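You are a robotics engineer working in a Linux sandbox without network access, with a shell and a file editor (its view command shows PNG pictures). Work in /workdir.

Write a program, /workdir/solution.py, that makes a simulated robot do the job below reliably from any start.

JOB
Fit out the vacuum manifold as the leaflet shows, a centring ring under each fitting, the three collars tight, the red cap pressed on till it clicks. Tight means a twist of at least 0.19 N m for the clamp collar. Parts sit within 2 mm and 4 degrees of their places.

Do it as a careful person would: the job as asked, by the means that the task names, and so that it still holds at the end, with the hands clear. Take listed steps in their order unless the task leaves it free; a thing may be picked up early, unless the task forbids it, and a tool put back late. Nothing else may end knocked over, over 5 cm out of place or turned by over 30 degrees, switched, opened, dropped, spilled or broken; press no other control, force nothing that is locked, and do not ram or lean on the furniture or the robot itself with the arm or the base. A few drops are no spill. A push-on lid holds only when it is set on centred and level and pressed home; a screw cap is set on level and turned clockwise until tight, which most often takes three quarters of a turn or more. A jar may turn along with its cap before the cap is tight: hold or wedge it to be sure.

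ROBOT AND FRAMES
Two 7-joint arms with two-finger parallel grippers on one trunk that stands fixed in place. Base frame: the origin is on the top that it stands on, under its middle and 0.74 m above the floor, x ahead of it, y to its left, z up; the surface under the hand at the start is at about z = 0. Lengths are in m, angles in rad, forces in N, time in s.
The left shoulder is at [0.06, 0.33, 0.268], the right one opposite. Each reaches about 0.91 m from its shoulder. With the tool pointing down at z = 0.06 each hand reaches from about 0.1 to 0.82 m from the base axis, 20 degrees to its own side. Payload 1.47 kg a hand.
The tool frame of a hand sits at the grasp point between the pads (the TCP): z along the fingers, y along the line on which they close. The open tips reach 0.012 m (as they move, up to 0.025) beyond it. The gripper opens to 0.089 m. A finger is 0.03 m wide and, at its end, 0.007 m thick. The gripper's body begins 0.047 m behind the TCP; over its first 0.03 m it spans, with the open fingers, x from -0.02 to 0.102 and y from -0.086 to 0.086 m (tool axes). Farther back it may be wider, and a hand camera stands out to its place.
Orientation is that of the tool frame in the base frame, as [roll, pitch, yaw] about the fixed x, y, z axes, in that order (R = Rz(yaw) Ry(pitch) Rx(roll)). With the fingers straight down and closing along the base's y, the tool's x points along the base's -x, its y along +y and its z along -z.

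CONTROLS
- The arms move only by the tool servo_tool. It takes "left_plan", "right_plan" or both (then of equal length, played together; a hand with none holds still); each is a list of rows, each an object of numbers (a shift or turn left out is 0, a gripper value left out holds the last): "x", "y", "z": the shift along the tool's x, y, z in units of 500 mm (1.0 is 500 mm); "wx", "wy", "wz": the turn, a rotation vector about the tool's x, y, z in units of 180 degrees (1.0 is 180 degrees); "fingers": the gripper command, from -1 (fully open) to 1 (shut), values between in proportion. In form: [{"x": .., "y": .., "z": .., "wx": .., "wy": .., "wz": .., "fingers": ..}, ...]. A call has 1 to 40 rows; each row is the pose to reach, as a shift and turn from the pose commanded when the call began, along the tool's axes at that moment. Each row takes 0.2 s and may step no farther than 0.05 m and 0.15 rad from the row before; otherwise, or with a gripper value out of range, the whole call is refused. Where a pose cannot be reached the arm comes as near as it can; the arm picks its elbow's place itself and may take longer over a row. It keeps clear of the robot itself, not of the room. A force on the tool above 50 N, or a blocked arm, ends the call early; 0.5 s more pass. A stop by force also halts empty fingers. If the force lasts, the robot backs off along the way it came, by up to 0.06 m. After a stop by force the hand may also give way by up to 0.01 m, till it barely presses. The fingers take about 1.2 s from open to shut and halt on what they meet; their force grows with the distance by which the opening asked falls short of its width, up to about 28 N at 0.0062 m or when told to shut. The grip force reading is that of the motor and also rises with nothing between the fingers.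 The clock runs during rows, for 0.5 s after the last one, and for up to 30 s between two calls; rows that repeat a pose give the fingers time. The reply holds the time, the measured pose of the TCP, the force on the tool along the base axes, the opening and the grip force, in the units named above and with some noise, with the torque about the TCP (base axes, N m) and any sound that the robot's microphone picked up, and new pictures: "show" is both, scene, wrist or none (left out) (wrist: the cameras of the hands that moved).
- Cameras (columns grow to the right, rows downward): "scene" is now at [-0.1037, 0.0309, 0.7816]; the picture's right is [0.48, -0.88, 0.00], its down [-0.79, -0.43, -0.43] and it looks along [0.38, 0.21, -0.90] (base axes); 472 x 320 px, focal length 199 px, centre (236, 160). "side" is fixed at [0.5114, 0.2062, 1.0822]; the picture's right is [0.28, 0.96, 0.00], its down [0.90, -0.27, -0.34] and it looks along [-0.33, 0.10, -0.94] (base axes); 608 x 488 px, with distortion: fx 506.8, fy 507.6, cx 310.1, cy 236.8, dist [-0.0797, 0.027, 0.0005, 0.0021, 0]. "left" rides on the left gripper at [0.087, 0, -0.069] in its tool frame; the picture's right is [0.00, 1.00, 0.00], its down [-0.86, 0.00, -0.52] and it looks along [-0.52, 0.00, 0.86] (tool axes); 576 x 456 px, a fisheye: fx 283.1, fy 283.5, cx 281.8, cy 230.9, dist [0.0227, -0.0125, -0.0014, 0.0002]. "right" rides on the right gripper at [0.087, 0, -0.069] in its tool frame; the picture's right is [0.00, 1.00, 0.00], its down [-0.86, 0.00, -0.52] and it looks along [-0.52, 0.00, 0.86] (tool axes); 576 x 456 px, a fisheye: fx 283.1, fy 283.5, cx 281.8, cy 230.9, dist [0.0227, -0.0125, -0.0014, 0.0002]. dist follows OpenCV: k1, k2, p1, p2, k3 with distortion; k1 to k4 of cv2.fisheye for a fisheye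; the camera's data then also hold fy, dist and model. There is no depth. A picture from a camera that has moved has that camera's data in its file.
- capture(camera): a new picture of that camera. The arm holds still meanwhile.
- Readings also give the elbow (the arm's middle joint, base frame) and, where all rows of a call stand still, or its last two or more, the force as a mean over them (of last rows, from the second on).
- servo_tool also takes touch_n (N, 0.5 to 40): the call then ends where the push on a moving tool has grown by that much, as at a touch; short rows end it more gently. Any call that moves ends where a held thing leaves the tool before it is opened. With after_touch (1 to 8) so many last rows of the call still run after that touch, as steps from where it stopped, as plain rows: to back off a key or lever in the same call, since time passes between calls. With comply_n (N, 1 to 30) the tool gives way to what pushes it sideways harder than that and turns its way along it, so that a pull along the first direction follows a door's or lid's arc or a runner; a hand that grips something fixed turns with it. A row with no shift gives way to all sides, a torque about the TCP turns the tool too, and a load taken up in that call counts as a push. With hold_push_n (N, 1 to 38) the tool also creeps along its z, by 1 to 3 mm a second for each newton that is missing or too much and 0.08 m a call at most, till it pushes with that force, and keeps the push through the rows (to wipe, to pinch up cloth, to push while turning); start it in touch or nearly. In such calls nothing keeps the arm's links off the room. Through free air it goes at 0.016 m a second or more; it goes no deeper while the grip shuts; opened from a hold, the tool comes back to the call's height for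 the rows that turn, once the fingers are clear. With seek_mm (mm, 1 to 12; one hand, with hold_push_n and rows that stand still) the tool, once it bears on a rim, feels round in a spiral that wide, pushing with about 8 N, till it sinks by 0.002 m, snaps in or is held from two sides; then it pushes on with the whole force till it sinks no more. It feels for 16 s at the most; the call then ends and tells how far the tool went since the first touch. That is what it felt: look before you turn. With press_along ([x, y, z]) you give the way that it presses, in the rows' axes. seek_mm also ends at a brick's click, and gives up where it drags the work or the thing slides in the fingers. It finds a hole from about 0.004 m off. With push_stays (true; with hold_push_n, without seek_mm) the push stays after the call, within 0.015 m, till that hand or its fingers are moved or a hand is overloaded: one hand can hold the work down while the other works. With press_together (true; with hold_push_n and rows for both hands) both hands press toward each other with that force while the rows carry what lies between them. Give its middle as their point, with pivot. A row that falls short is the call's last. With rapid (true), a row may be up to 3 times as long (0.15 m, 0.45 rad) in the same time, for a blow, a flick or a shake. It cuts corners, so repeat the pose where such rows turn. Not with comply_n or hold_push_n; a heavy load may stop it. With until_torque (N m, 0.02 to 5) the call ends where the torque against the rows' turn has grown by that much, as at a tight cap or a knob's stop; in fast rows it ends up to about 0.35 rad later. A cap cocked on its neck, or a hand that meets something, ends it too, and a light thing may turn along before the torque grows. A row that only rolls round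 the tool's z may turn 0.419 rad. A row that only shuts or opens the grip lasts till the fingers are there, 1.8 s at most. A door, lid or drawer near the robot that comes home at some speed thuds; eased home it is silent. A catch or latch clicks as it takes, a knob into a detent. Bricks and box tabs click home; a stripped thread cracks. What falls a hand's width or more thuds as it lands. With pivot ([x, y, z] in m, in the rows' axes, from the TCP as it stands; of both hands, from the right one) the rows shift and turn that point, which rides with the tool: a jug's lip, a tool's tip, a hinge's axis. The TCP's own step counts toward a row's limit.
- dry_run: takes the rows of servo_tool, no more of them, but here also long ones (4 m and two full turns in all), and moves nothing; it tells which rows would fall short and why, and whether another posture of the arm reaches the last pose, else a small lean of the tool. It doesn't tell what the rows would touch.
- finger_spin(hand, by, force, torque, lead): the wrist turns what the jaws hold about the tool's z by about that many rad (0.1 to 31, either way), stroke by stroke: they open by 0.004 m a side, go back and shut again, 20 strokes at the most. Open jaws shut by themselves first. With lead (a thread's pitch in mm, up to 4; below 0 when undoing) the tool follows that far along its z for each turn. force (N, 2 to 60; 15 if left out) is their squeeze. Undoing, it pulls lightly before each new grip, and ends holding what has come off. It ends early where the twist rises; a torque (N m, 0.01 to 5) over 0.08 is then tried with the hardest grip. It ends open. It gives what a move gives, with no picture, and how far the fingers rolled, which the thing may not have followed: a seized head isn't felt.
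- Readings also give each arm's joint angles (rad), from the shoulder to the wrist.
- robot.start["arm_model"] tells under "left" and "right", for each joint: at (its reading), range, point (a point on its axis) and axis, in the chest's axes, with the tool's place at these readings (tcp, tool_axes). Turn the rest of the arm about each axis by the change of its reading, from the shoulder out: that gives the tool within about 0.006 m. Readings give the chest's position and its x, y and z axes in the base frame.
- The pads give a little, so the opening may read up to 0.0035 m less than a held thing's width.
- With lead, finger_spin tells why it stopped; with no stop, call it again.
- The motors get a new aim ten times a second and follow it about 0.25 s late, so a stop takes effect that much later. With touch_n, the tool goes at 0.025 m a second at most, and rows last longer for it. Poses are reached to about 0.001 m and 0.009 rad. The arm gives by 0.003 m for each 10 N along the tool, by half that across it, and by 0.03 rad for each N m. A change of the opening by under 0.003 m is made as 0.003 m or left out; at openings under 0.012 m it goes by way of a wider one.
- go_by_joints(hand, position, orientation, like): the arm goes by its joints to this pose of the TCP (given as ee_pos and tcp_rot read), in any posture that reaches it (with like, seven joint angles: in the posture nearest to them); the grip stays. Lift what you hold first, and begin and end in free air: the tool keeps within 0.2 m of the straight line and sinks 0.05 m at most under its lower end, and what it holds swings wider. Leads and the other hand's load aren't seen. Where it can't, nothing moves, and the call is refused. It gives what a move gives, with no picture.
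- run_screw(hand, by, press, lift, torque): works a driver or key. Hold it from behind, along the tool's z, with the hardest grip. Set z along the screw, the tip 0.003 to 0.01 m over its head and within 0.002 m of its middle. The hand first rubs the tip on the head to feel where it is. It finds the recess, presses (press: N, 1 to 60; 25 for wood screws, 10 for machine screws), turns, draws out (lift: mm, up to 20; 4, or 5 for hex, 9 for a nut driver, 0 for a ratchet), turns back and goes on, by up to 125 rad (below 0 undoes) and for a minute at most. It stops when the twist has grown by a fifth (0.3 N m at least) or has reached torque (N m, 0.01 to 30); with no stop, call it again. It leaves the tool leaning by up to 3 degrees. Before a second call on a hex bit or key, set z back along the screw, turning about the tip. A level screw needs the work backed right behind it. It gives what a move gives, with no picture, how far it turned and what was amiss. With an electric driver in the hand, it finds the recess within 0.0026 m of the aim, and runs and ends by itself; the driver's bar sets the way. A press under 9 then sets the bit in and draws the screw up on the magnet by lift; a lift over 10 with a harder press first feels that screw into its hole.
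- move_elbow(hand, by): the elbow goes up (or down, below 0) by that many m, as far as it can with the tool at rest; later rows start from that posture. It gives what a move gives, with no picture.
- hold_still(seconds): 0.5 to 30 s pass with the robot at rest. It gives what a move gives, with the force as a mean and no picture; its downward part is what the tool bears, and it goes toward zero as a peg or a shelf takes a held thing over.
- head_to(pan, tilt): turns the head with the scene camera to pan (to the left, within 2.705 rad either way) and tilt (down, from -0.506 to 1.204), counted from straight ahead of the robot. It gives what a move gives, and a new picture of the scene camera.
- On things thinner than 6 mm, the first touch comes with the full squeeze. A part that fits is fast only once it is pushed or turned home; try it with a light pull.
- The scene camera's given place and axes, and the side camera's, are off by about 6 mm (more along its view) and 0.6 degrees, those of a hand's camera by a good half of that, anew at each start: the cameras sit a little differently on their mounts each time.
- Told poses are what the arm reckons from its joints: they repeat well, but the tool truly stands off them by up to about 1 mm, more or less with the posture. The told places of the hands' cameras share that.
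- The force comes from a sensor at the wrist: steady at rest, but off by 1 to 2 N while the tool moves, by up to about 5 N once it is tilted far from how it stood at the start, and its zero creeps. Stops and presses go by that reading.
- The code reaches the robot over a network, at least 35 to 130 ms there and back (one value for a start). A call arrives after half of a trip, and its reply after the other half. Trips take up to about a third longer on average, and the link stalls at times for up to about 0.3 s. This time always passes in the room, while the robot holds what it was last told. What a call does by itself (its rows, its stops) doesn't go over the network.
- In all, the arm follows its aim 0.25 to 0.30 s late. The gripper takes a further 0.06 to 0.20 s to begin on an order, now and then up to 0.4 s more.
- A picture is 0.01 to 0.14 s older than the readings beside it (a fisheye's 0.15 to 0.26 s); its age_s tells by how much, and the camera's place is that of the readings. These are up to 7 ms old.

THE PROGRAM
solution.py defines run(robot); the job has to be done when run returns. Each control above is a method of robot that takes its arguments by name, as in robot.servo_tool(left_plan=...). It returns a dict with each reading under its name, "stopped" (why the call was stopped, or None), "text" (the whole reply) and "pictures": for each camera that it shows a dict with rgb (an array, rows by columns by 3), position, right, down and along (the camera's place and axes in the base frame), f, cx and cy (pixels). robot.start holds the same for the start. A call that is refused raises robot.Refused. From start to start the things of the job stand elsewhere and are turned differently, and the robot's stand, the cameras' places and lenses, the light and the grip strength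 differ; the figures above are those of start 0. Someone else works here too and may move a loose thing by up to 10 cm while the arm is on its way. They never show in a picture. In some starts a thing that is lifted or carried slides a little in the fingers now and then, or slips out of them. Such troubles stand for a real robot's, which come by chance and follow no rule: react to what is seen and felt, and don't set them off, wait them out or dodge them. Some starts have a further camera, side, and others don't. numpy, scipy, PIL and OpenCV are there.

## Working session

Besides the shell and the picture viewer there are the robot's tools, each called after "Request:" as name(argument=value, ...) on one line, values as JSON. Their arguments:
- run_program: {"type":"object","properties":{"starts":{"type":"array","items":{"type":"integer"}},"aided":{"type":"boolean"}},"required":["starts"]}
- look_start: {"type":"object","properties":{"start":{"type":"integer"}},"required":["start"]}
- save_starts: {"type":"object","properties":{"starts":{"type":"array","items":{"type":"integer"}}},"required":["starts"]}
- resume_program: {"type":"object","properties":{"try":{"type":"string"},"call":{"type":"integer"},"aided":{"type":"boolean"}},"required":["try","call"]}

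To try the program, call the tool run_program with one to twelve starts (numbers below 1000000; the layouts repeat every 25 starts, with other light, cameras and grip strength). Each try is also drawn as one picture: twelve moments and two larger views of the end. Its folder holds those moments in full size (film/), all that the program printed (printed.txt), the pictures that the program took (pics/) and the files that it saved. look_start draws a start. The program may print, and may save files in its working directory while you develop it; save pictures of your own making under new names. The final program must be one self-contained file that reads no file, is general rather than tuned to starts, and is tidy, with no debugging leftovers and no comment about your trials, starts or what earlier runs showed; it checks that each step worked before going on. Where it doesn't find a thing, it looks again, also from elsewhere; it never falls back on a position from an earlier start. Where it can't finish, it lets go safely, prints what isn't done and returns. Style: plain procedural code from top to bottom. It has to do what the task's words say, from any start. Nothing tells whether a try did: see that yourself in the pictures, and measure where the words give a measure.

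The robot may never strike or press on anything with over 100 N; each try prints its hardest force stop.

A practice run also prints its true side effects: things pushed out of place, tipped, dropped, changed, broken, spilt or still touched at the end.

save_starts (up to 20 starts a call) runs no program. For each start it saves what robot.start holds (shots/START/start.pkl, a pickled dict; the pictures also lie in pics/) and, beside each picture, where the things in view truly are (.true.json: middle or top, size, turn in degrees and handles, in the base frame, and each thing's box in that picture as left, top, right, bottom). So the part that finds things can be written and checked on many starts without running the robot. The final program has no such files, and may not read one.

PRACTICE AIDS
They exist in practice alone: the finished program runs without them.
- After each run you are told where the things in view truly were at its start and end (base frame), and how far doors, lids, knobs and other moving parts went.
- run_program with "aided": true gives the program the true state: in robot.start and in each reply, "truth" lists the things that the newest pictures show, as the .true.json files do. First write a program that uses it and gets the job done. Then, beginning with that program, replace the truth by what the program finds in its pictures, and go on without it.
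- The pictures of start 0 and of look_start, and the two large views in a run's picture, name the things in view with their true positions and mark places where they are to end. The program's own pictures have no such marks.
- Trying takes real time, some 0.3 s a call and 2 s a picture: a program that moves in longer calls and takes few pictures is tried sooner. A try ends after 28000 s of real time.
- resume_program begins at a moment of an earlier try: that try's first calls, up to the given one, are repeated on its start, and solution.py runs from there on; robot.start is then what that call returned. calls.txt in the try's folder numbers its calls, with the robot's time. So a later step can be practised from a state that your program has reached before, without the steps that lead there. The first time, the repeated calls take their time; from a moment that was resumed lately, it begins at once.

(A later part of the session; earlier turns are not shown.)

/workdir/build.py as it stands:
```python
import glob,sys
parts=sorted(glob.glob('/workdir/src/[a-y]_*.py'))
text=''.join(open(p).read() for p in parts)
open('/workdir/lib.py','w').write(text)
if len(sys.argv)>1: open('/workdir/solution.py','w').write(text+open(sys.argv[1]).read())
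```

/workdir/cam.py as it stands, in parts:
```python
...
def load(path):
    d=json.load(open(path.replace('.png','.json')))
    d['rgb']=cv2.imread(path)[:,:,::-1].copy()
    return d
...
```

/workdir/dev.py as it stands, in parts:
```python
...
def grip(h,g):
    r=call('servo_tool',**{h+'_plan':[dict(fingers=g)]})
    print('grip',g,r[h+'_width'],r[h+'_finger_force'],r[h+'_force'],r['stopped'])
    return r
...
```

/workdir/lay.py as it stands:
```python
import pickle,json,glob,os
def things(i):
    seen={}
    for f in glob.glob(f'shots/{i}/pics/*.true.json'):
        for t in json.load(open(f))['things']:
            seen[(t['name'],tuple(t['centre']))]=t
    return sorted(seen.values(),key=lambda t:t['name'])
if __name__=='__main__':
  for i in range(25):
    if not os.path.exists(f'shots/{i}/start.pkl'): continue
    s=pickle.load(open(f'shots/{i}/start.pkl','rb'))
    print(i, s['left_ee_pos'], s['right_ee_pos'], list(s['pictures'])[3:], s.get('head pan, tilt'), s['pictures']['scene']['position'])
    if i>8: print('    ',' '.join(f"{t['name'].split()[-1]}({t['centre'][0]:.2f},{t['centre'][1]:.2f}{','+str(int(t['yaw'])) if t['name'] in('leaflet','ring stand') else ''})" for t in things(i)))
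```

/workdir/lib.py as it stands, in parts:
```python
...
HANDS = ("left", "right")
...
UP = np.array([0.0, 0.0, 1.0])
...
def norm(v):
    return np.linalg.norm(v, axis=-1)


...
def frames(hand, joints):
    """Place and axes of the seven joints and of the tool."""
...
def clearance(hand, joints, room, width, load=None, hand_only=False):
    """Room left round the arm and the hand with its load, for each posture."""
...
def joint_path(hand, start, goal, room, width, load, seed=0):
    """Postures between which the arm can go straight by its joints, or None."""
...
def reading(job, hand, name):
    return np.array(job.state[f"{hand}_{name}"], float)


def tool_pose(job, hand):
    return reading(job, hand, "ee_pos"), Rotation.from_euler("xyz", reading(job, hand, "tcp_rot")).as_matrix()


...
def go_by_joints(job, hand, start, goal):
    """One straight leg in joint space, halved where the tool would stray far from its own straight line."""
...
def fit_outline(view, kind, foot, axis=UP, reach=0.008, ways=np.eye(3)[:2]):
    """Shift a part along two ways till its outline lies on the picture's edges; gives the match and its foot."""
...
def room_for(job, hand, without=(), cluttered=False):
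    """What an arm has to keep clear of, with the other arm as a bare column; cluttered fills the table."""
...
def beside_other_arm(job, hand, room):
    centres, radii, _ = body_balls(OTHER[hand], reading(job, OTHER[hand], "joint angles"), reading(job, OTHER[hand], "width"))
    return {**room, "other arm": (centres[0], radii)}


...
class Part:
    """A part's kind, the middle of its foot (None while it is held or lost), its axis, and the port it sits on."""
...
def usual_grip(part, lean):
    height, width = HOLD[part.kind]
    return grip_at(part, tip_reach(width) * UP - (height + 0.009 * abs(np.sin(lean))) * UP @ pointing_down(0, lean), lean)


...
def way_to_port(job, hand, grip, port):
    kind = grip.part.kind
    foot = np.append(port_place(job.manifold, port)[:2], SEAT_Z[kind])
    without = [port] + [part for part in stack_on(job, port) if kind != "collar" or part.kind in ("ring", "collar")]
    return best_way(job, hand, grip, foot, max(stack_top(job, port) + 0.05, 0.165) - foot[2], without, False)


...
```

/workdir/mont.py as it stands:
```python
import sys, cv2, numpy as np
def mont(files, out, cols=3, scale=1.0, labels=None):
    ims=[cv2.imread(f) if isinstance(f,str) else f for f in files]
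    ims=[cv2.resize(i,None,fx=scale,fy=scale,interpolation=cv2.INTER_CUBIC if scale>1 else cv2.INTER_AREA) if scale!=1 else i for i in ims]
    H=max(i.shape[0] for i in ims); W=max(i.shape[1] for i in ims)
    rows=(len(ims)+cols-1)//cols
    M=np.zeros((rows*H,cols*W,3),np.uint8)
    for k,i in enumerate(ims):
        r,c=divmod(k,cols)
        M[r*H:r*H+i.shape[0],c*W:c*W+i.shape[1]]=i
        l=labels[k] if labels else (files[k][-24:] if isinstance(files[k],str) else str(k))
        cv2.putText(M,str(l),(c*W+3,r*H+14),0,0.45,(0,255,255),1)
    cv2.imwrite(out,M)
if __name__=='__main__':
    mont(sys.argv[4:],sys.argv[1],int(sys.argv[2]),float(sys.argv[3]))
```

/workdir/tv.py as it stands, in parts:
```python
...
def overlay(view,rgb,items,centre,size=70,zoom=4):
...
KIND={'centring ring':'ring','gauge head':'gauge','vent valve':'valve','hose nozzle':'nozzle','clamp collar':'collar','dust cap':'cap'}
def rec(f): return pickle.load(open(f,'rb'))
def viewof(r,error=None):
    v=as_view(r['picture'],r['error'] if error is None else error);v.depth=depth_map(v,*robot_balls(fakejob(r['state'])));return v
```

Request:
run_program(starts=[8,1,0,2,3,4,5,6], aided=true)

```text
start 8: the program ran to its end; ended at 1286 s after 869 calls; force stops 0; side effects: none; picture: runs/017_start8/film.png
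truly, at the start (base frame, m): centring ring middle [0.49, 0.436, 0.021], turned -140.0 degrees; gauge head middle [0.529, 0.56, 0.035], turned -156.0 degrees; centring ring middle [0.436, 0.391, 0.021], turned -140.0 degrees; vent valve middle [0.232, 0.348, 0.028], turned -115.0 degrees; centring ring middle [0.382, 0.346, 0.021], turned -140.0 degrees; hose nozzle middle [0.478, 0.198, 0.027], turned -158.0 degrees; clamp collar middle [0.289, -0.146, 0.011], turned 128.0 degrees; clamp collar middle [0.215, -0.097, 0.011], turned 42.0 degrees; clamp collar middle [0.371, 0.15, 0.011], turned 24.0 degrees; dust cap middle [0.262, 0.04, 0.012], turned 64.0 degrees; leaflet middle [0.614, -0.029, 0.133], turned -134.0 degrees; ring stand middle [0.436, 0.391, 0.011], turned -140.0 degrees
truly, at the end (base frame, m): centring ring middle [0.186, 0.112, 0.076], turned -179.0 degrees; gauge head middle [0.314, 0.238, 0.113], turned 174.0 degrees; centring ring middle [0.25, 0.175, 0.076], turned -170.0 degrees; vent valve middle [0.25, 0.175, 0.106], turned -115.0 degrees; centring ring middle [0.313, 0.238, 0.076], turned -178.0 degrees; hose nozzle middle [0.186, 0.112, 0.105], turned -161.0 degrees; clamp collar middle [0.186, 0.111, 0.078], turned -175.0 degrees; clamp collar middle [0.25, 0.175, 0.078], turned 111.0 degrees; clamp collar middle [0.313, 0.238, 0.078], turned 110.0 degrees; dust cap middle [0.186, 0.111, 0.143], turned 68.0 degrees; ring stand middle [0.436, 0.391, 0.011], turned -140.0 degrees
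the collar is not in the fingers
the cap is not in the fingers
the cap does not sit right on port 3
the cap does not sit right on port 3
the cap does not sit right on port 3
the cap does not sit right on port 3
the cap does not sit right on port 3
not done: the cap could not be put on port 3

start 1: the program ran to its end; ended at 948 s after 605 calls; force stops 0; side effects: none; picture: runs/017_start1/film.png
truly, at the start (base frame, m): centring ring middle [0.105, -0.06, 0.021], turned -11.0 degrees; gauge head middle [0.038, -0.112, 0.035], turned 68.0 degrees; centring ring middle [0.174, -0.073, 0.021], turned -11.0 degrees; vent valve middle [0.38, -0.178, 0.028], turned -41.0 degrees; centring ring middle [0.243, -0.086, 0.021], turned -11.0 degrees; hose nozzle middle [0.091, 0.072, 0.027], turned 55.0 degrees; clamp collar middle [0.533, -0.366, 0.011], turned -134.0 degrees; clamp collar middle [0.414, -0.319, 0.011], turned 156.0 degrees; clamp collar middle [0.289, -0.428, 0.011], turned -149.0 degrees; dust cap middle [0.456, -0.545, 0.012], turned 48.0 degrees; leaflet middle [0.527, -0.029, 0.133], turned -57.0 degrees; ring stand middle [0.174, -0.073, 0.011], turned -11.0 degrees
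truly, at the end (base frame, m): centring ring middle [0.313, -0.309, 0.076], turned -22.0 degrees; gauge head middle [0.185, -0.182, 0.113], turned 128.0 degrees; centring ring middle [0.186, -0.182, 0.076], turned 6.0 degrees; vent valve middle [0.249, -0.246, 0.106], turned -70.0 degrees; centring ring middle [0.25, -0.246, 0.076], turned -25.0 degrees; hose nozzle middle [0.313, -0.308, 0.105], turned -6.0 degrees; clamp collar middle [0.313, -0.309, 0.078], turned -81.0 degrees; clamp collar middle [0.186, -0.182, 0.078], turned 175.0 degrees; clamp collar middle [0.25, -0.245, 0.078], turned -93.0 degrees; dust cap middle [0.313, -0.308, 0.126], turned 94.0 degrees; ring stand middle [0.174, -0.073, 0.011], turned -11.0 degrees; leaflet middle [0.527, -0.029, 0.133], turned -57.0 degrees
the nozzle is not between the fingers
the collar is not in the fingers
the collar is not in the fingers
the collar is not in the fingers
done

start 0: the program ran to its end; ended at 823 s after 511 calls; force stops 0; side effects: none; picture: runs/017_start0/film.png
truly, at the start (base frame, m): centring ring middle [0.218, 0.585, 0.021], turned -89.0 degrees; gauge head middle [0.413, 0.55, 0.035], turned -71.0 degrees; centring ring middle [0.22, 0.515, 0.021], turned -89.0 degrees; vent valve middle [0.159, 0.204, 0.028], turned 100.0 degrees; centring ring middle [0.221, 0.445, 0.021], turned -89.0 degrees; hose nozzle middle [0.078, 0.422, 0.027], turned 116.0 degrees; clamp collar middle [0.146, 0.084, 0.011], turned 93.0 degrees; clamp collar middle [0.128, -0.144, 0.011], turned -121.0 degrees; clamp collar middle [0.342, 0.324, 0.011], turned 102.0 degrees; dust cap middle [0.34, 0.216, 0.012], turned -76.0 degrees; leaflet middle [0.56, 0.282, 0.133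], turned -89.0 degrees
truly, at the end (base frame, m): centring ring middle [0.253, 0.11, 0.076], turned 166.0 degrees; gauge head middle [0.254, 0.29, 0.113], turned -116.0 degrees; centring ring middle [0.254, 0.2, 0.076], turned -180.0 degrees; vent valve middle [0.254, 0.2, 0.106], turned 130.0 degrees; centring ring middle [0.253, 0.29, 0.076], turned -135.0 degrees; hose nozzle middle [0.253, 0.109, 0.105], turned -2.0 degrees; clamp collar middle [0.253, 0.2, 0.078], turned -18.0 degrees; clamp collar middle [0.253, 0.11, 0.078], turned -134.0 degrees; clamp collar middle [0.253, 0.29, 0.078], turned 150.0 degrees; dust cap middle [0.253, 0.109, 0.126], turned -16.0 degrees; leaflet middle [0.56, 0.282, 0.133], turned -89.0 degrees
done

start 2: the program ran to its end; ended at 809 s after 502 calls; force stops 0; side effects: none; picture: runs/017_start2/film.png
truly, at the start (base frame, m): centring ring middle [0.429, 0.476, 0.021], turned -115.0 degrees; gauge head middle [0.357, 0.172, 0.035], turned -98.0 degrees; centring ring middle [0.4, 0.413, 0.021], turned -115.0 degrees; vent valve middle [0.166, 0.251, 0.028], turned -79.0 degrees; centring ring middle [0.371, 0.349, 0.021], turned -115.0 degrees; hose nozzle middle [0.558, 0.581, 0.027], turned 102.0 degrees; clamp collar middle [0.134, -0.02, 0.011], turned -71.0 degrees; clamp collar middle [0.228, 0.055, 0.011], turned 128.0 degrees; clamp collar middle [0.401, 0.104, 0.011], turned 137.0 degrees; dust cap middle [0.135, 0.201, 0.012], turned -21.0 degrees; leaflet middle [0.611, -0.011, 0.133], turned -134.0 degrees; ring stand middle [0.4, 0.413, 0.011], turned -115.0 degrees
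truly, at the end (base frame, m): centring ring middle [0.186, 0.11, 0.076], turned -144.0 degrees; gauge head middle [0.314, 0.238, 0.113], turned -54.0 degrees; centring ring middle [0.249, 0.175, 0.076], turned -159.0 degrees; vent valve middle [0.249, 0.175, 0.106], turned -34.0 degrees; centring ring middle [0.314, 0.238, 0.076], turned -129.0 degrees; hose nozzle middle [0.186, 0.11, 0.105], turned 27.0 degrees; clamp collar middle [0.186, 0.111, 0.078], turned 22.0 degrees; clamp collar middle [0.25, 0.175, 0.078], turned -102.0 degrees; clamp collar middle [0.313, 0.238, 0.078], turned 177.0 degrees; dust cap middle [0.186, 0.11, 0.126], turned 9.0 degrees; ring stand middle [0.4, 0.413, 0.011], turned -115.0 degrees
done

start 3: the program ran to its end; ended at 830 s after 533 calls; force stops 0; side effects: none; picture: runs/017_start3/film.png
truly, at the start (base frame, m): centring ring middle [0.215, 0.61, 0.021], turned -76.0 degrees; gauge head middle [0.359, 0.495, 0.035], turned 62.0 degrees; centring ring middle [0.232, 0.542, 0.021], turned -76.0 degrees; vent valve middle [0.08, 0.598, 0.028], turned -137.0 degrees; centring ring middle [0.249, 0.474, 0.021], turned -76.0 degrees; hose nozzle middle [0.402, 0.579, 0.027], turned -66.0 degrees; clamp collar middle [0.205, 0.006, 0.011], turned 138.0 degrees; clamp collar middle [0.346, 0.156, 0.011], turned 14.0 degrees; clamp collar middle [0.258, -0.239, 0.011], turned 104.0 degrees; dust cap middle [0.097, 0.001, 0.012], turned -141.0 degrees; leaflet middle [0.557, 0.115, 0.133], turned -103.0 degrees; ring stand middle [0.232, 0.542, 0.011], turned -76.0 degrees
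truly, at the end (base frame, m): centring ring middle [0.253, 0.11, 0.076], turned 143.0 degrees; gauge head middle [0.254, 0.29, 0.113], turned 17.0 degrees; centring ring middle [0.253, 0.2, 0.076], turned -125.0 degrees; vent valve middle [0.253, 0.2, 0.106], turned 118.0 degrees; centring ring middle [0.254, 0.289, 0.076], turned -135.0 degrees; hose nozzle middle [0.253, 0.11, 0.105], turned -143.0 degrees; clamp collar middle [0.253, 0.2, 0.078], turned 113.0 degrees; clamp collar middle [0.253, 0.29, 0.078], turned 22.0 degrees; clamp collar middle [0.253, 0.11, 0.078], turned 128.0 degrees; dust cap middle [0.253, 0.11, 0.126], turned 159.0 degrees; leaflet middle [0.557, 0.115, 0.133], turned -103.0 degrees
done

start 4: the program ran to its end; ended at 323 s after 233 calls; force stops 0; side effects: gm collar0 is still touched; picture: runs/017_start4/film.png
truly, at the start (base frame, m): centring ring middle [0.445, 0.507, 0.021], turned -133.0 degrees; gauge head middle [0.401, 0.1, 0.035], turned 36.0 degrees; centring ring middle [0.396, 0.456, 0.021], turned -133.0 degrees; vent valve middle [0.478, 0.423, 0.028], turned -78.0 degrees; centring ring middle [0.348, 0.406, 0.021], turned -133.0 degrees; hose nozzle middle [0.596, 0.341, 0.027], turned 49.0 degrees; clamp collar middle [0.194, 0.272, 0.011], turned 51.0 degrees; clamp collar middle [0.215, 0.034, 0.011], turned 64.0 degrees; clamp collar middle [0.127, 0.184, 0.011], turned 115.0 degrees; dust cap middle [0.099, 0.017, 0.012], turned -133.0 degrees; leaflet middle [0.543, -0.045, 0.133], turned -147.0 degrees; ring stand middle [0.396, 0.456, 0.011], turned -133.0 degrees
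truly, at the end (base frame, m): centring ring middle [0.186, 0.111, 0.076], turned -164.0 degrees; gauge head middle [0.314, 0.238, 0.113], turned 51.0 degrees; centring ring middle [0.25, 0.175, 0.076], turned -164.0 degrees; vent valve middle [0.25, 0.175, 0.106], turned -123.0 degrees; centring ring middle [0.314, 0.238, 0.076], turned -150.0 degrees; hose nozzle middle [0.187, 0.111, 0.105], turned -13.0 degrees; clamp collar middle [0.262, 0.346, 0.238], turned 20.0 degrees; clamp collar middle [0.215, 0.034, 0.011], turned 64.0 degrees; clamp collar middle [0.127, 0.184, 0.011], turned 115.0 degrees; dust cap middle [0.099, 0.017, 0.012], turned -133.0 degrees; ring stand middle [0.396, 0.456, 0.011], turned -133.0 degrees
the right arm refused a move: it found no way there; nothing moved
not done: still holding

start 5: the program ran to its end; ended at 198 s after 142 calls; force stops 0; side effects: none; picture: runs/017_start5/film.png
truly, at the start (base frame, m): centring ring middle [0.556, 0.395, 0.021], turned -149.0 degrees; gauge head middle [0.183, 0.225, 0.035], turned -7.0 degrees; centring ring middle [0.496, 0.358, 0.021], turned -149.0 degrees; vent valve middle [0.326, 0.452, 0.028], turned 143.0 degrees; centring ring middle [0.436, 0.322, 0.021], turned -149.0 degrees; hose nozzle middle [0.422, 0.171, 0.027], turned 67.0 degrees; clamp collar middle [0.293, 0.096, 0.011], turned 173.0 degrees; clamp collar middle [0.06, -0.087, 0.011], turned -153.0 degrees; clamp collar middle [0.114, 0.007, 0.011], turned 69.0 degrees; dust cap middle [0.244, 0.007, 0.012], turned -170.0 degrees; leaflet middle [0.495, -0.113, 0.133], turned -134.0 degrees; ring stand middle [0.496, 0.358, 0.011], turned -149.0 degrees
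truly, at the end (base frame, m): centring ring middle [0.556, 0.395, 0.021], turned -149.0 degrees; gauge head middle [0.183, 0.225, 0.035], turned -7.0 degrees; centring ring middle [0.342, 0.078, 0.005], turned -70.0 degrees; vent valve middle [0.326, 0.452, 0.028], turned 143.0 degrees; centring ring middle [0.313, 0.238, 0.076], turned -172.0 degrees; hose nozzle middle [0.422, 0.171, 0.027], turned 67.0 degrees; clamp collar middle [0.293, 0.096, 0.011], turned 173.0 degrees; clamp collar middle [0.06, -0.087, 0.011], turned -153.0 degrees; clamp collar middle [0.114, 0.007, 0.011], turned 69.0 degrees; dust cap middle [0.244, 0.007, 0.012], turned -170.0 degrees; leaflet middle [0.495, -0.113, 0.133], turned -134.0 degrees; ring stand middle [0.496, 0.358, 0.011], turned -149.0 degrees
the left arm was stopped on its way: stopped (left hand): the held thing left the tool; the commanded pose is now the measured one
the ring is not between the fingers
the ring is not between the fingers
the ring is not between the fingers
not done: the ring could not be put on port 2

start 6: the program ran to its end; ended at 152 s after 114 calls; force stops 0; side effects: none; picture: runs/017_start6/film.png
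truly, at the start (base frame, m): centring ring middle [0.445, 0.575, 0.021], turned -118.0 degrees; gauge head middle [0.518, 0.29, 0.035], turned 7.0 degrees; centring ring middle [0.412, 0.513, 0.021], turned -118.0 degrees; vent valve middle [0.475, 0.193, 0.028], turned -8.0 degrees; centring ring middle [0.379, 0.452, 0.021], turned -118.0 degrees; hose nozzle middle [0.576, 0.599, 0.027], turned -9.0 degrees; clamp collar middle [0.163, -0.055, 0.011], turned 77.0 degrees; clamp collar middle [0.073, 0.099, 0.011], turned 77.0 degrees; clamp collar middle [0.238, 0.029, 0.011], turned 85.0 degrees; dust cap middle [0.105, 0.011, 0.012], turned 128.0 degrees; ring stand middle [0.412, 0.513, 0.011], turned -118.0 degrees; leaflet middle [0.473, -0.058, 0.133], turned -136.0 degrees
truly, at the end (base frame, m): centring ring middle [0.445, 0.575, 0.021], turned -118.0 degrees; gauge head middle [0.518, 0.29, 0.035], turned 7.0 degrees; centring ring middle [0.25, 0.245, 0.076], turned 111.0 degrees; vent valve middle [0.475, 0.193, 0.028], turned -8.0 degrees; centring ring middle [0.313, 0.309, 0.076], turned -147.0 degrees; hose nozzle middle [0.576, 0.599, 0.027], turned -9.0 degrees; clamp collar middle [0.163, -0.055, 0.011], turned 77.0 degrees; clamp collar middle [0.073, 0.099, 0.011], turned 77.0 degrees; clamp collar middle [0.238, 0.029, 0.011], turned 85.0 degrees; dust cap middle [0.105, 0.011, 0.012], turned 128.0 degrees; ring stand middle [0.412, 0.513, 0.011], turned -118.0 degrees; leaflet middle [0.473, -0.058, 0.133], turned -136.0 degrees
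no hand gets at the ring
no hand gets at the ring
no hand gets at the ring
no hand gets at the ring
no hand gets at the ring
no hand gets at the ring
not done: the ring could not be put on port 3
```

```bash
cd /workdir; cat > lg.py <<'EOF'
import sys,re,glob
for d in sys.argv[1:]:
    print('==',d)
    for l in open(glob.glob(f'runs/{d}')[0]+'/log.txt').read().splitlines():
        g=[list(map(float,m.split())) for m in re.findall(r'grip [\d.-]+ \[([^\]]*)\]',l)]
        odd='<<' in l or 'SET' in l or l.count('touch')>1 or any(max(map(abs,x))>1.6 for x in g)
        if odd: print(re.sub(r' +',' ',l)[:420])
EOF
python3 lg.py 017_start8 017_start1 017_start4 017_start5 017_start6; grep -h "^turn\|^cap " runs/017_start[023]/log.txt | cut -c1-330
```

```text
== 017_start8
nozzle2 r c0.1 l0.00; v44 hover 0.40 [ 0.1 -0. ]; v45 near 0.45 [0.3 0. ]; w25.1; v46 grip 0.39 [-0. 0.3]; v47 grip 0.34 [-0.4 4.6]; seat 0.78 [ 0.2 -0.2]; touch [0.4 0.4 4.3] [-0.5 0.2 0.5]; touch [0.9 1.2 4.3] [-0.4 0. 0.4]; touch [0.2 1.3 4.4] [-0.5 0.4 0.6]; touch [-0.2 0.8 4.4] [-0.3 -0.3 0.4]; touch [-0.4 -0.4 4.4] [0.2 0. 0.6]; touch [ 0.4 -0.9 4.3] [-0.4 0.4 0.3]; touch [ 1. -0.3 4.5] [-0.6 0. 0.4]; touch [1.
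collar0 r c0.8 l0.00; v49 hover 0.57 [-1. 0.1]; v50 near 0.54 [-0. -0.3]; w53.7; v51 grip 0.48 [-0. 0.]; <<call 269 servo_tool ['stopped in row 5 (right hand): the held thing left the tool; the commanded pose is now the', 'stopped in row 5 (right hand): the held thing left the tool; the commanded pose is now the']>> 
SET: the collar is not in the fingers; v52 
cap2 r c0.4 l0.00; v74 hover 0.70 [-0.9 -0.5]; v75 near 0.60 [0.3 0.1]; w20.8; v76 grip 0.49 [-0.2 0.4]; <<call 545 servo_tool ['stopped in row 8 (right hand): the held thing left the tool; the commanded pose is now the', 'stopped in row 8 (right hand): the held thing left the tool; the commanded pose is now the']>> 
SET: the cap is not in the fingers; v77 
cap2 r c0.3 l0.00; v78 hover 0.62 [-0.6 0.6]; v79 near 0.58 [-0.8 -0.4]; w20.8; v80 grip 0.48 [-0.4 -1.7]; v81 grip 0.51 [-0.2 -1.5]; seat 0.30 [0.7 0.5]; touch [-0.1 0.2 15.3] [-0.5 0.4 0.4]; touch [ 1.1 0.9 15.2] [-0.5 0. 0.6]; touch [ 0.1 1.3 15.1] [-0.6 -0.1 0.6]; touch [-0.7 1. 15.1] [-0.3 0.1 0.5]; touch [-0.6 -0.5 15.4] [-0.5 -0.2 0.5]; touch [-0.5 -1.1 15.3] [-0.4 0. 0.6]; touch [ 1.8 -0.3 15.1] [-0.2 -0.1 0.
SET: the cap does not sit right on port 3; 
cap2 r c1.7 l0.00; v83 hover 0.55 [-0.7 1. ]; v84 near 0.52 [-2. -0.6]; w20.0; v85 grip 0.46 [-0.1 -2. ]; v86 grip 0.46 [ 0.1 -2.1]; seat 0.25 [0.8 1.1]; touch [-0.1 0.8 14.8] [-0.4 0.3 0.6]; touch [ 1.2 0.7 14.8] [-0.2 0.4 0.3]; touch [-0. 1.6 14.7] [-0.5 0.1 0.6]; touch [-0.3 0.9 14.7] [-0.4 -0.1 0.5]; touch [-1.1 -0.1 14.7] [-0.3 0. 0.5]; touch [ 0.1 -0.7 14.9] [-0.2 0.2 0.5]; touch [ 0.2 -0.8 14.9] [-0.2 -0.3 0.3
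SET: the cap does not sit right on port 3; 
cap2 r c1.7 l0.00; v88 hover 0.59 [ 1.4 -1. ]; v89 near 0.53 [ 0.1 -1. ]; w20.8; v90 grip 0.49 [-0.5 -1.8]; v91 grip 0.48 [-0.3 -2. ]; seat 0.27 [0.2 1.6]; touch [ 0.3 -0.1 14.8] [-0.1 -0.1 0.3]; touch [ 0.8 0.4 15. ] [-0.2 0. 0.2]; touch [-0.2 1.2 15. ] [-0.3 -0.3 0.2]; touch [-0.8 1.2 14.7] [-0.1 -0.4 0.4]; touch [-1.5 0. 14.9] [-0.1 -0.4 0.1]; touch [ 0.2 -1.3 14.8] [-0.4 -0.4 0.3]; touch [ 1.2 0.1 15. ] [-0.2 -0.
SET: the cap does not sit right on port 3; 
cap2 r c1.7 l0.00; v93 hover 0.59 [0.2 0.3]; v94 near 0.56 [ 0.8 -0.6]; w20.8; v95 grip 0.51 [-0.2 -1.3]; v96 grip 0.53 [-0.2 -1. ]; seat 0.30 [-0.1 1.5]; touch [ 0.1 0.5 14.7] [-0.1 -0.2 0.5]; touch [ 1.2 0.6 14.6] [-0.2 0. 0.6]; touch [ 0.1 1.7 14.8] [-0.2 -0.1 0.6]; touch [-1. 0.8 14.7] [-0.3 -0.1 0.6]; touch [-1.1 -0.3 14.5] [-0.3 -0.4 0.8]; touch [ 0.2 -0.9 14.5] [-0.4 -0.5 0.6]; touch [ 1.2 -0.8 14.7] [-0.1 -0.
SET: the cap does not sit right on port 3; 
cap2 r c1.8 l0.00; v98 hover 0.58 [-0.2 -0.1]; v99 near 0.57 [ 1.1 -0.8]; w20.8; v100 grip 0.52 [-0.1 -1.5]; v101 grip 0.55 [-0.1 -1.1]; seat 0.31 [-0.1 1.3]; touch [ 0.6 0.4 14.4] [-0.1 -0.1 0.8]; touch [ 1.3 0.5 14.4] [-0.2 -0.3 0.8]; touch [ 0.2 1.6 14.4] [ 0. -0.2 0.9]; touch [-1.1 0.8 14.6] [ 0. -0.4 0.9]; touch [-0.9 -0.7 14.5] [-0.3 -0.2 0.6]; touch [-0.3 -1.3 14.4] [0. 0. 0.7]; touch [ 1.7 -0.3 14.4] [-0.1 -0
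SET: the cap does not sit right on port 3; 
== 017_start1
SET: the nozzle is not between the fingers; 
nozzle2 r c0.3 l0.00; v47 hover 0.49 [0.2 0.1]; v48 near 0.39 [0.2 0.2]; w25.7; v49 grip 0.33 [-0.1 0.1]; v50 grip 0.44 [-0.4 1.8]; seat 0.77 [-0.1 -0.1]; touch [ 0. -0.1 1.6] [0.5 0.2 0.1]; v51 set 0.35 [-0.1 -0. ]; 
collar2 r c0.7 l0.00; v66 hover 0.61 [-1. -0.2]; v67 near 0.60 [-0.4 0.4]; w52.4; v68 grip 0.58 [-0.6 -0.3]; <<call 429 servo_tool ['stopped in row 6 (right hand): the held thing left the tool; the commanded pose is now the', 'stopped in row 6 (right hand): the held thing left the tool; the commanded pose is now the']>> 
SET: the collar is not in the fingers; v69 
collar2 r c0.5 l0.00; v70 hover 0.60 [ 0.2 -0.1]; v71 near 0.59 [0.2 0.3]; w54.1; v72 grip 0.54 [-0.5 0.3]; <<call 447 servo_tool ['stopped in row 7 (right hand): the held thing left the tool; the commanded pose is now the', 'stopped in row 7 (right hand): the held thing left the tool; the commanded pose is now the']>> 
SET: the collar is not in the fingers; v73 
collar2 r c0.5 l0.00; v74 hover 0.61 [0.3 0.2]; v75 near 0.60 [-0.2 -0.2]; w54.1; v76 grip 0.54 [-0.1 -0. ]; <<call 465 servo_tool ['stopped in row 8 (right hand): the held thing left the tool; the commanded pose is now the', 'stopped in row 8 (right hand): the held thing left the tool; the commanded pose is now the']>> 
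SET: the collar is not in the fingers; v77 
cap touch [0.1 0.2 0.3]; 1/0@0.3; 2/0@0.3; 5/1@0.2; 6/1@0.2; 8/1@0.1; 10/2@0.1; 11/2@0.0; 12/1@0.0; 14/1@0.0; 15/2@-0.1; 17/2@-0.1; 19/3@-0.2; 20/2@-0.2; <<call 604 servo_tool ['heard: snap']>> 22/3@-0.7; ['heard: snap']; 
== 017_start4
SET: the right arm refused a move: it found no way there; nothing moved; 
== 017_start5
ring1 l c0.5 l0.00; v24 hover 0.78 [0.1 0.2]; v25 near 0.69 [-0.3 -0.3]; w34.4; v26 grip 0.64 [-0.5 -0.4]; <<call 102 go_by_joints ['heard: thud', 'stopped (left hand): the held thing left the tool; the commanded pose is now the measured ', 'stopped (left hand): the held thing left the tool; the commanded pose is now the measured ']>> 
SET: the left arm was stopped on its way: stopped (left hand): the held thing left the tool; the commanded pose is now the measured one; v27 
SET: the ring is not between the fingers; 
SET: the ring is not between the fingers; 
SET: the ring is not between the fingers; 
== 017_start6
SET: no hand gets at the ring; 
SET: no hand gets at the ring; 
SET: no hand gets at the ring; 
SET: no hand gets at the ring; 
SET: no hand gets at the ring; 
SET: no hand gets at the ring; 
turn r 2.4; stop 18.6 stopped in row 11 (right hand): the torq; -0.18; 0.17; 0.19; 0.22; 0.25; 0.26; 0.26; 0.31; v54 tight 0.33 [-1.4 -1.5]; 
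turn r 2.4; stop 18.5 stopped in row 11 (right hand): the torq; -0.16; 0.18; 0.19; 0.22; 0.24; 0.27; v61 tight 0.42 [-0.7 -0.9]; 
turn l 2.4; stop 18.9 stopped in row 13 (left hand): the torqu; -0.14; 0.16; 0.17; 0.20; 0.13; 0.22; 0.26; 0.28; v68 tight 0.42 [-0.7  1.2]; 
cap touch [ 0.4  0.5 -0.2]; 1/0@-0.2; 3/1@-0.2; 6/1@-0.2; 8/1@-0.3; 10/2@-0.3; 12/2@-0.4; 15/3@-0.4; 16/3@-0.5; 19/3@-0.6; <<call 510 servo_tool ['heard: snap']>> 20/4@-1.5; ['heard: snap']; 
turn r 2.4; stop 18.6 stopped in row 11 (right hand): the torq; -0.16; 0.15; 0.19; 0.20; 0.22; 0.24; 0.25; 0.29; v55 tight 0.36 [-0.2 -0.8]; 
turn r 2.4; stop 18.5 stopped in row 11 (right hand): the torq; -0.19; 0.21; 0.21; 0.25; 0.28; v62 tight 0.44 [ 0.2 -1.4]; 
turn r 2.4; stop 18.7 stopped in row 12 (right hand): the torq; -0.23; 0.22; 0.24; 0.27; v69 tight 0.46 [-0.1  0. ]; 
cap touch [ 0.4  0.5 -0.2]; 1/0@-0.2; 3/0@-0.2; 6/1@-0.3; 7/0@-0.3; 11/2@-0.4; 13/3@-0.4; <<call 501 servo_tool ['heard: snap']>> 14/3@-1.4; ['heard: snap']; 
turn r 2.4; stop 18.6 stopped in row 10 (right hand): the torq; -0.17; 0.16; 0.19; 0.21; 0.24; 0.25; 0.26; 0.26; 0.30; v54 tight 0.37 [-0.7 -0.4]; 
turn r 2.4; stop 18.8 stopped in row 13 (right hand): the torq; -0.04; 0.28; v61 tight 0.39 [ 2.7 -2.1]; 
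turn l 2.4; stop 18.6 stopped in row 11 (left hand): the torqu; -0.02; 0.29; v68 tight 0.40 [0.4 0.7]; 
cap touch [ 0.2 -0.3  0.5]; 1/0@0.5; 3/0@0.5; 7/1@0.4; 9/2@0.3; 13/4@0.2; 15/3@0.2; 18/3@0.1; 20/4@0.2; 21/3@0.1; <<call 532 servo_tool ['heard: snap']>> 24/3@-1.1; ['heard: snap']; 
```

```bash
cd /workdir && cat >> tv.py <<'EOF'
def jobof(r):
    job=SimpleNamespace(state=dict(r['state']),parts=[],parked={h:False for h in HANDS},grip={h:None for h in HANDS},manifold=r['manifold'],leaflet=r['leaflet'],stand=r['stand'],manifold_for=r['manifold_for'],mount_error=r['mounts'])
    for k,f,a,p in r['parts']:
        q=Part(k);q.foot,q.axis,q.port=f,a,p;job.parts.append(q)
    return job
def V(run,n): return rec(glob.glob(f'runs/{run}')[0]+f'/v{n:03d}.pkl')
def truth(r,kind): return [(t['centre'],t['tilt'],t['yaw']) for t in r['truth'] if KIND.get(t['name'])==kind]
import lib; lib.note=lambda *a:print(*a)
EOF
grep -A3 "SET: the left" runs/017_start5/log.txt | cut -c90-300; tail -n 8 runs/017_start6/log.txt | head -2| cut -c1-200; grep -n "go_by" runs/017_start4/calls.txt | tail -2 | cut -c1-400; python3 - <<'EOF'
from tv import *
r=rec(sorted(glob.glob('runs/017_start6/v*.pkl'))[-1]);print([(k,f) for k,f,a,p in r['parts'] if k in('ring','nozzle')],r['stand'],r['leaflet'],r['manifold'])
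r=V('017_start5',28);print([(k,f) for k,f,a,p in r['parts'] if k in('ring',)])
ims=[]
for run,n,k in (('017_start8',78,'cap'),('017_start8',79,'cap'),('017_start8',74,'cap'),('017_start5',28,'ring'),('017_start8',47,'nozzle')):
    r=V(run,n);v=viewof(r);c=min(truth(r,k),key=lambda t:norm(v.place-t[0]));print(c)
    ims.append(overlay(v,r['picture']['rgb'],[],c[0],45 if k!='nozzle' else 70,3 if k!='nozzle' else 2))
mont(ims,'v/a.png',5)
EOF
```

```text
ol; the commanded pose is now the measured one; v27 



ring0 l c0.6 l0.00; v20 hover 0.71 [-0.   0.3]; v21 near 0.56 [0.3 0.1]; w36.0; v22 grip 0.50 [0.8 0.1]; v23 grip 0.62 [ 0.7 -0.7]; seat 0.76 [-0.2 -0.3]; touch [ 0.4 -0.1  1.3] [0.2 0.3 0.6]; v24 set
ring1 l c1.1 l0.00; v25 hover 0.72 [1.8 0.6]; v26 near 0.60 [ 0.1 -0. ]; w34.4; v27 grip 0.57 [ 0.3 -0.1]; v28 grip 0.60 [-0.4  0.2]; seat 0.77 [ 0.3 -0. ]; touch [-0.3 -0.2  1.4] [ 0.  -0.5  0.1]; v2
218:218 303.3 s go_by_joints
232:232 322.6 s go_by_joints
[('ring', array([0.3141, 0.3083, 0.0715])), ('ring', array([0.2494, 0.2444, 0.0729])), ('ring', array([0.4516, 0.5918, 0.    ])), ('nozzle', array([0.4489, 0.5732, 0.    ]))] None [ 0.4138  0.0112 -2.3762] [ 0.2495  0.2447 -2.3575]
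[('ring', array([0.3479, 0.0836, 0.016 ])), ('ring', array([0.3136, 0.239 , 0.0715])), ('ring', array([0.5559, 0.395 , 0.016 ]))]Traceback (most recent call last):
  File "<stdin>", line 6, in <module>
ValueError: min() iterable argument is empty
```

View /workdir/v/a.png

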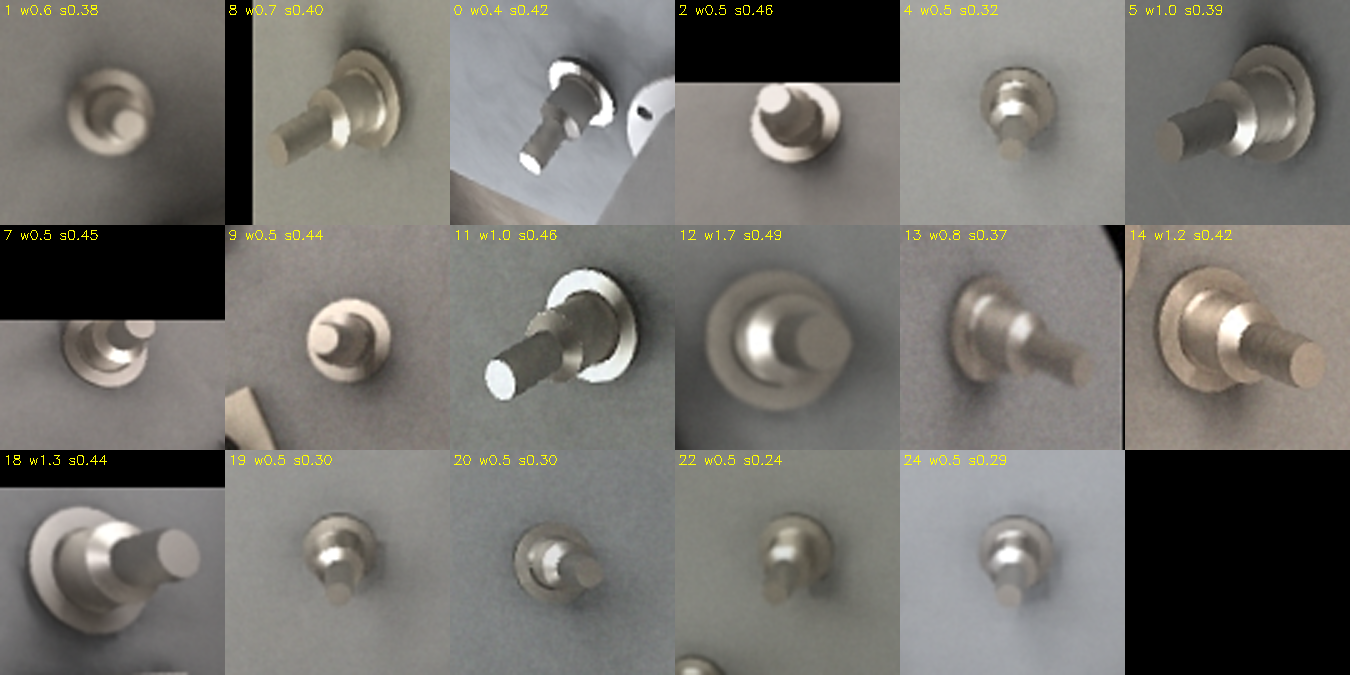

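```bash
cd /workdir && python3 - <<'EOF'
from tv import *
for run,n in (('017_start5',28),('017_start5',30),('017_start5',24),('017_start6',20),('017_start8',18),('017_start1',18),('017_start0',18)):
    r=V(run,n);v=viewof(r);h=r['camera'];tcp=np.array(r['state'][h+'_ee_pos'])
    f=min((f for k,f,a,p in r['parts'] if k=='ring' and p is None),key=lambda f:norm(f-tcp));o=[]
    for z in (-0.006,0,0.006,0.011,0.016,0.022):
        g=v.place+(f-v.place)*(z-v.place[2])/(f[2]-v.place[2]);o.append(fit_outline(v,'ring',g)[0])
    print(run,n,np.round(o,2))
ims=[]
for run,n,k in (('017_start8',78,'cap'),('017_start8',79,'cap'),('017_start8',74,'cap'),('017_start5',28,'ring')):
    r=V(run,n);v=viewof(r);print(truth(r,k));h=r['camera'];tcp=np.array(r['state'][h+'_ee_pos'])
    f=min((f for kk,f,a,p in r['parts'] if kk==k and p is None),key=lambda f:norm(f-tcp))
    ims.append(overlay(v,r['picture']['rgb'],[],f+0.01*UP,45,3))
mont(ims,'v/b.png',4)
EOF
```

```text
017_start5 28 [0.64 0.72 0.63 0.47 0.44 0.45]
017_start5 30 [0.51 0.69 0.46 0.5  0.39 0.36]
017_start5 24 [0.55 0.55 0.57 0.73 0.78 0.65]
017_start6 20 [0.51 0.5  0.54 0.67 0.71 0.59]
017_start8 18 [0.5  0.5  0.49 0.64 0.74 0.61]
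017_start1 18 [0.46 0.49 0.51 0.54 0.54 0.49]
017_start0 18 [0.44 0.48 0.5  0.57 0.63 0.49]
[]
[]
[([0.262, 0.04, 0.012], 0, 64.0)]
[([0.556, 0.395, 0.021], 0, -149.0), ([0.342, 0.078, 0.005], 0, -70.0), ([0.313, 0.238, 0.076], 0, -172.0)]
```

View /workdir/v/b.png

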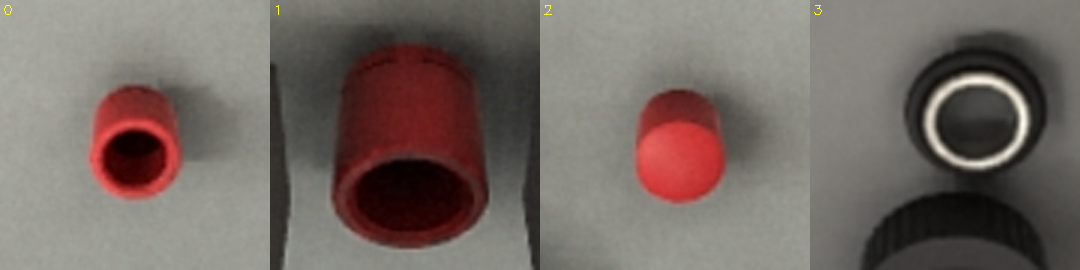

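```bash
cd /workdir && tail -4 runs/017_start4/calls.txt; cat > x3.py <<'EOF'


def run(robot):
    import glob
    r=_pk.load(open(sorted(glob.glob('/workdir/runs/017_start4/v*.pkl'))[-1],'rb'))
    job=SimpleNamespace(robot=robot,state=dict(robot.start),aim={},parts=[],parked={'left':True,'right':False},grip={h:None for h in HANDS},manifold=r['manifold'],leaflet=r['leaflet'],stand=r['stand'],manifold_for=r['manifold_for'],mount_error=r['mounts'])
    for k,f,a,p in r['parts']:
        q=Part(k);q.foot,q.axis,q.port=f,a,p;job.parts.append(q)
    np.set_printoptions(precision=2)
    for h in HANDS: job.aim[h]=tool_pose(job,h);print(reading(job,h,'joint angles'),job.aim[h][0])
    part=[p for p in job.parts if p.foot is None][0];job.grip['right']=g=usual_grip(part,0.)
    w=way_to_port(job,'right',g,0);s=reading(job,'right','joint angles')
    room=beside_other_arm(job,'right',room_for(job,'right',cluttered=True))
    path=joint_path('right',s,w.above,room,0.053,g.balls)
    for j in path:
        print(j,frames('right',j)[7][0],clearance('right',np.linspace(s,j,6),room,0.053,g.balls)*1000)
        try: go_by_joints(job,'right',s,j);print('ok')
        except Setback as e: print(e);break
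        s=j
EOF
cat hook.py x3.py > tail.py; python3 build.py tail.py
```

```text
229 316.9 s capture
230 318.0 s servo_tool
231 320.4 s servo_tool
232 322.6 s go_by_joints
```

Request:
resume_program(try="017_start4", call=232, aided=true)

```text
start 4: the program ran to its end; ended at 325 s after 1 calls; force stops 0; side effects: gm collar0 is still touched; picture: runs/018_start4/film.png
truly, at the start (base frame, m): centring ring middle [0.445, 0.507, 0.021], turned -133.0 degrees; gauge head middle [0.401, 0.1, 0.035], turned 36.0 degrees; centring ring middle [0.396, 0.456, 0.021], turned -133.0 degrees; vent valve middle [0.478, 0.423, 0.028], turned -78.0 degrees; centring ring middle [0.348, 0.406, 0.021], turned -133.0 degrees; hose nozzle middle [0.596, 0.341, 0.027], turned 49.0 degrees; clamp collar middle [0.194, 0.272, 0.011], turned 51.0 degrees; clamp collar middle [0.215, 0.034, 0.011], turned 64.0 degrees; clamp collar middle [0.127, 0.184, 0.011], turned 115.0 degrees; dust cap middle [0.099, 0.017, 0.012], turned -133.0 degrees; leaflet middle [0.543, -0.045, 0.133], turned -147.0 degrees; ring stand middle [0.396, 0.456, 0.011], turned -133.0 degrees
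truly, at the end (base frame, m): centring ring middle [0.186, 0.111, 0.076], turned -164.0 degrees; gauge head middle [0.314, 0.238, 0.113], turned 51.0 degrees; centring ring middle [0.25, 0.175, 0.076], turned -164.0 degrees; vent valve middle [0.25, 0.175, 0.106], turned -123.0 degrees; centring ring middle [0.314, 0.238, 0.076], turned -150.0 degrees; hose nozzle middle [0.187, 0.111, 0.105], turned -13.0 degrees; clamp collar middle [0.314, 0.24, 0.206], turned 36.0 degrees; clamp collar middle [0.215, 0.034, 0.011], turned 64.0 degrees; clamp collar middle [0.127, 0.184, 0.011], turned 115.0 degrees; dust cap middle [0.099, 0.017, 0.012], turned -133.0 degrees; ring stand middle [0.396, 0.456, 0.011], turned -133.0 degrees; leaflet middle [0.543, -0.045, 0.133], turned -147.0 degrees
[ 0.86 -0.39  0.02  0.89  0.04  2.31 -0.07] [0.17 0.18 0.69]
[1.02 0.96 0.39 0.59 0.04 1.53 0.96] [0.27 0.34 0.26]
[ 1.13  0.54  0.03  1.29 -0.01  1.31  0.64] [0.31 0.24 0.23] [83.47 86.07 82.74 64.19 51.77 48.32]
ok
```

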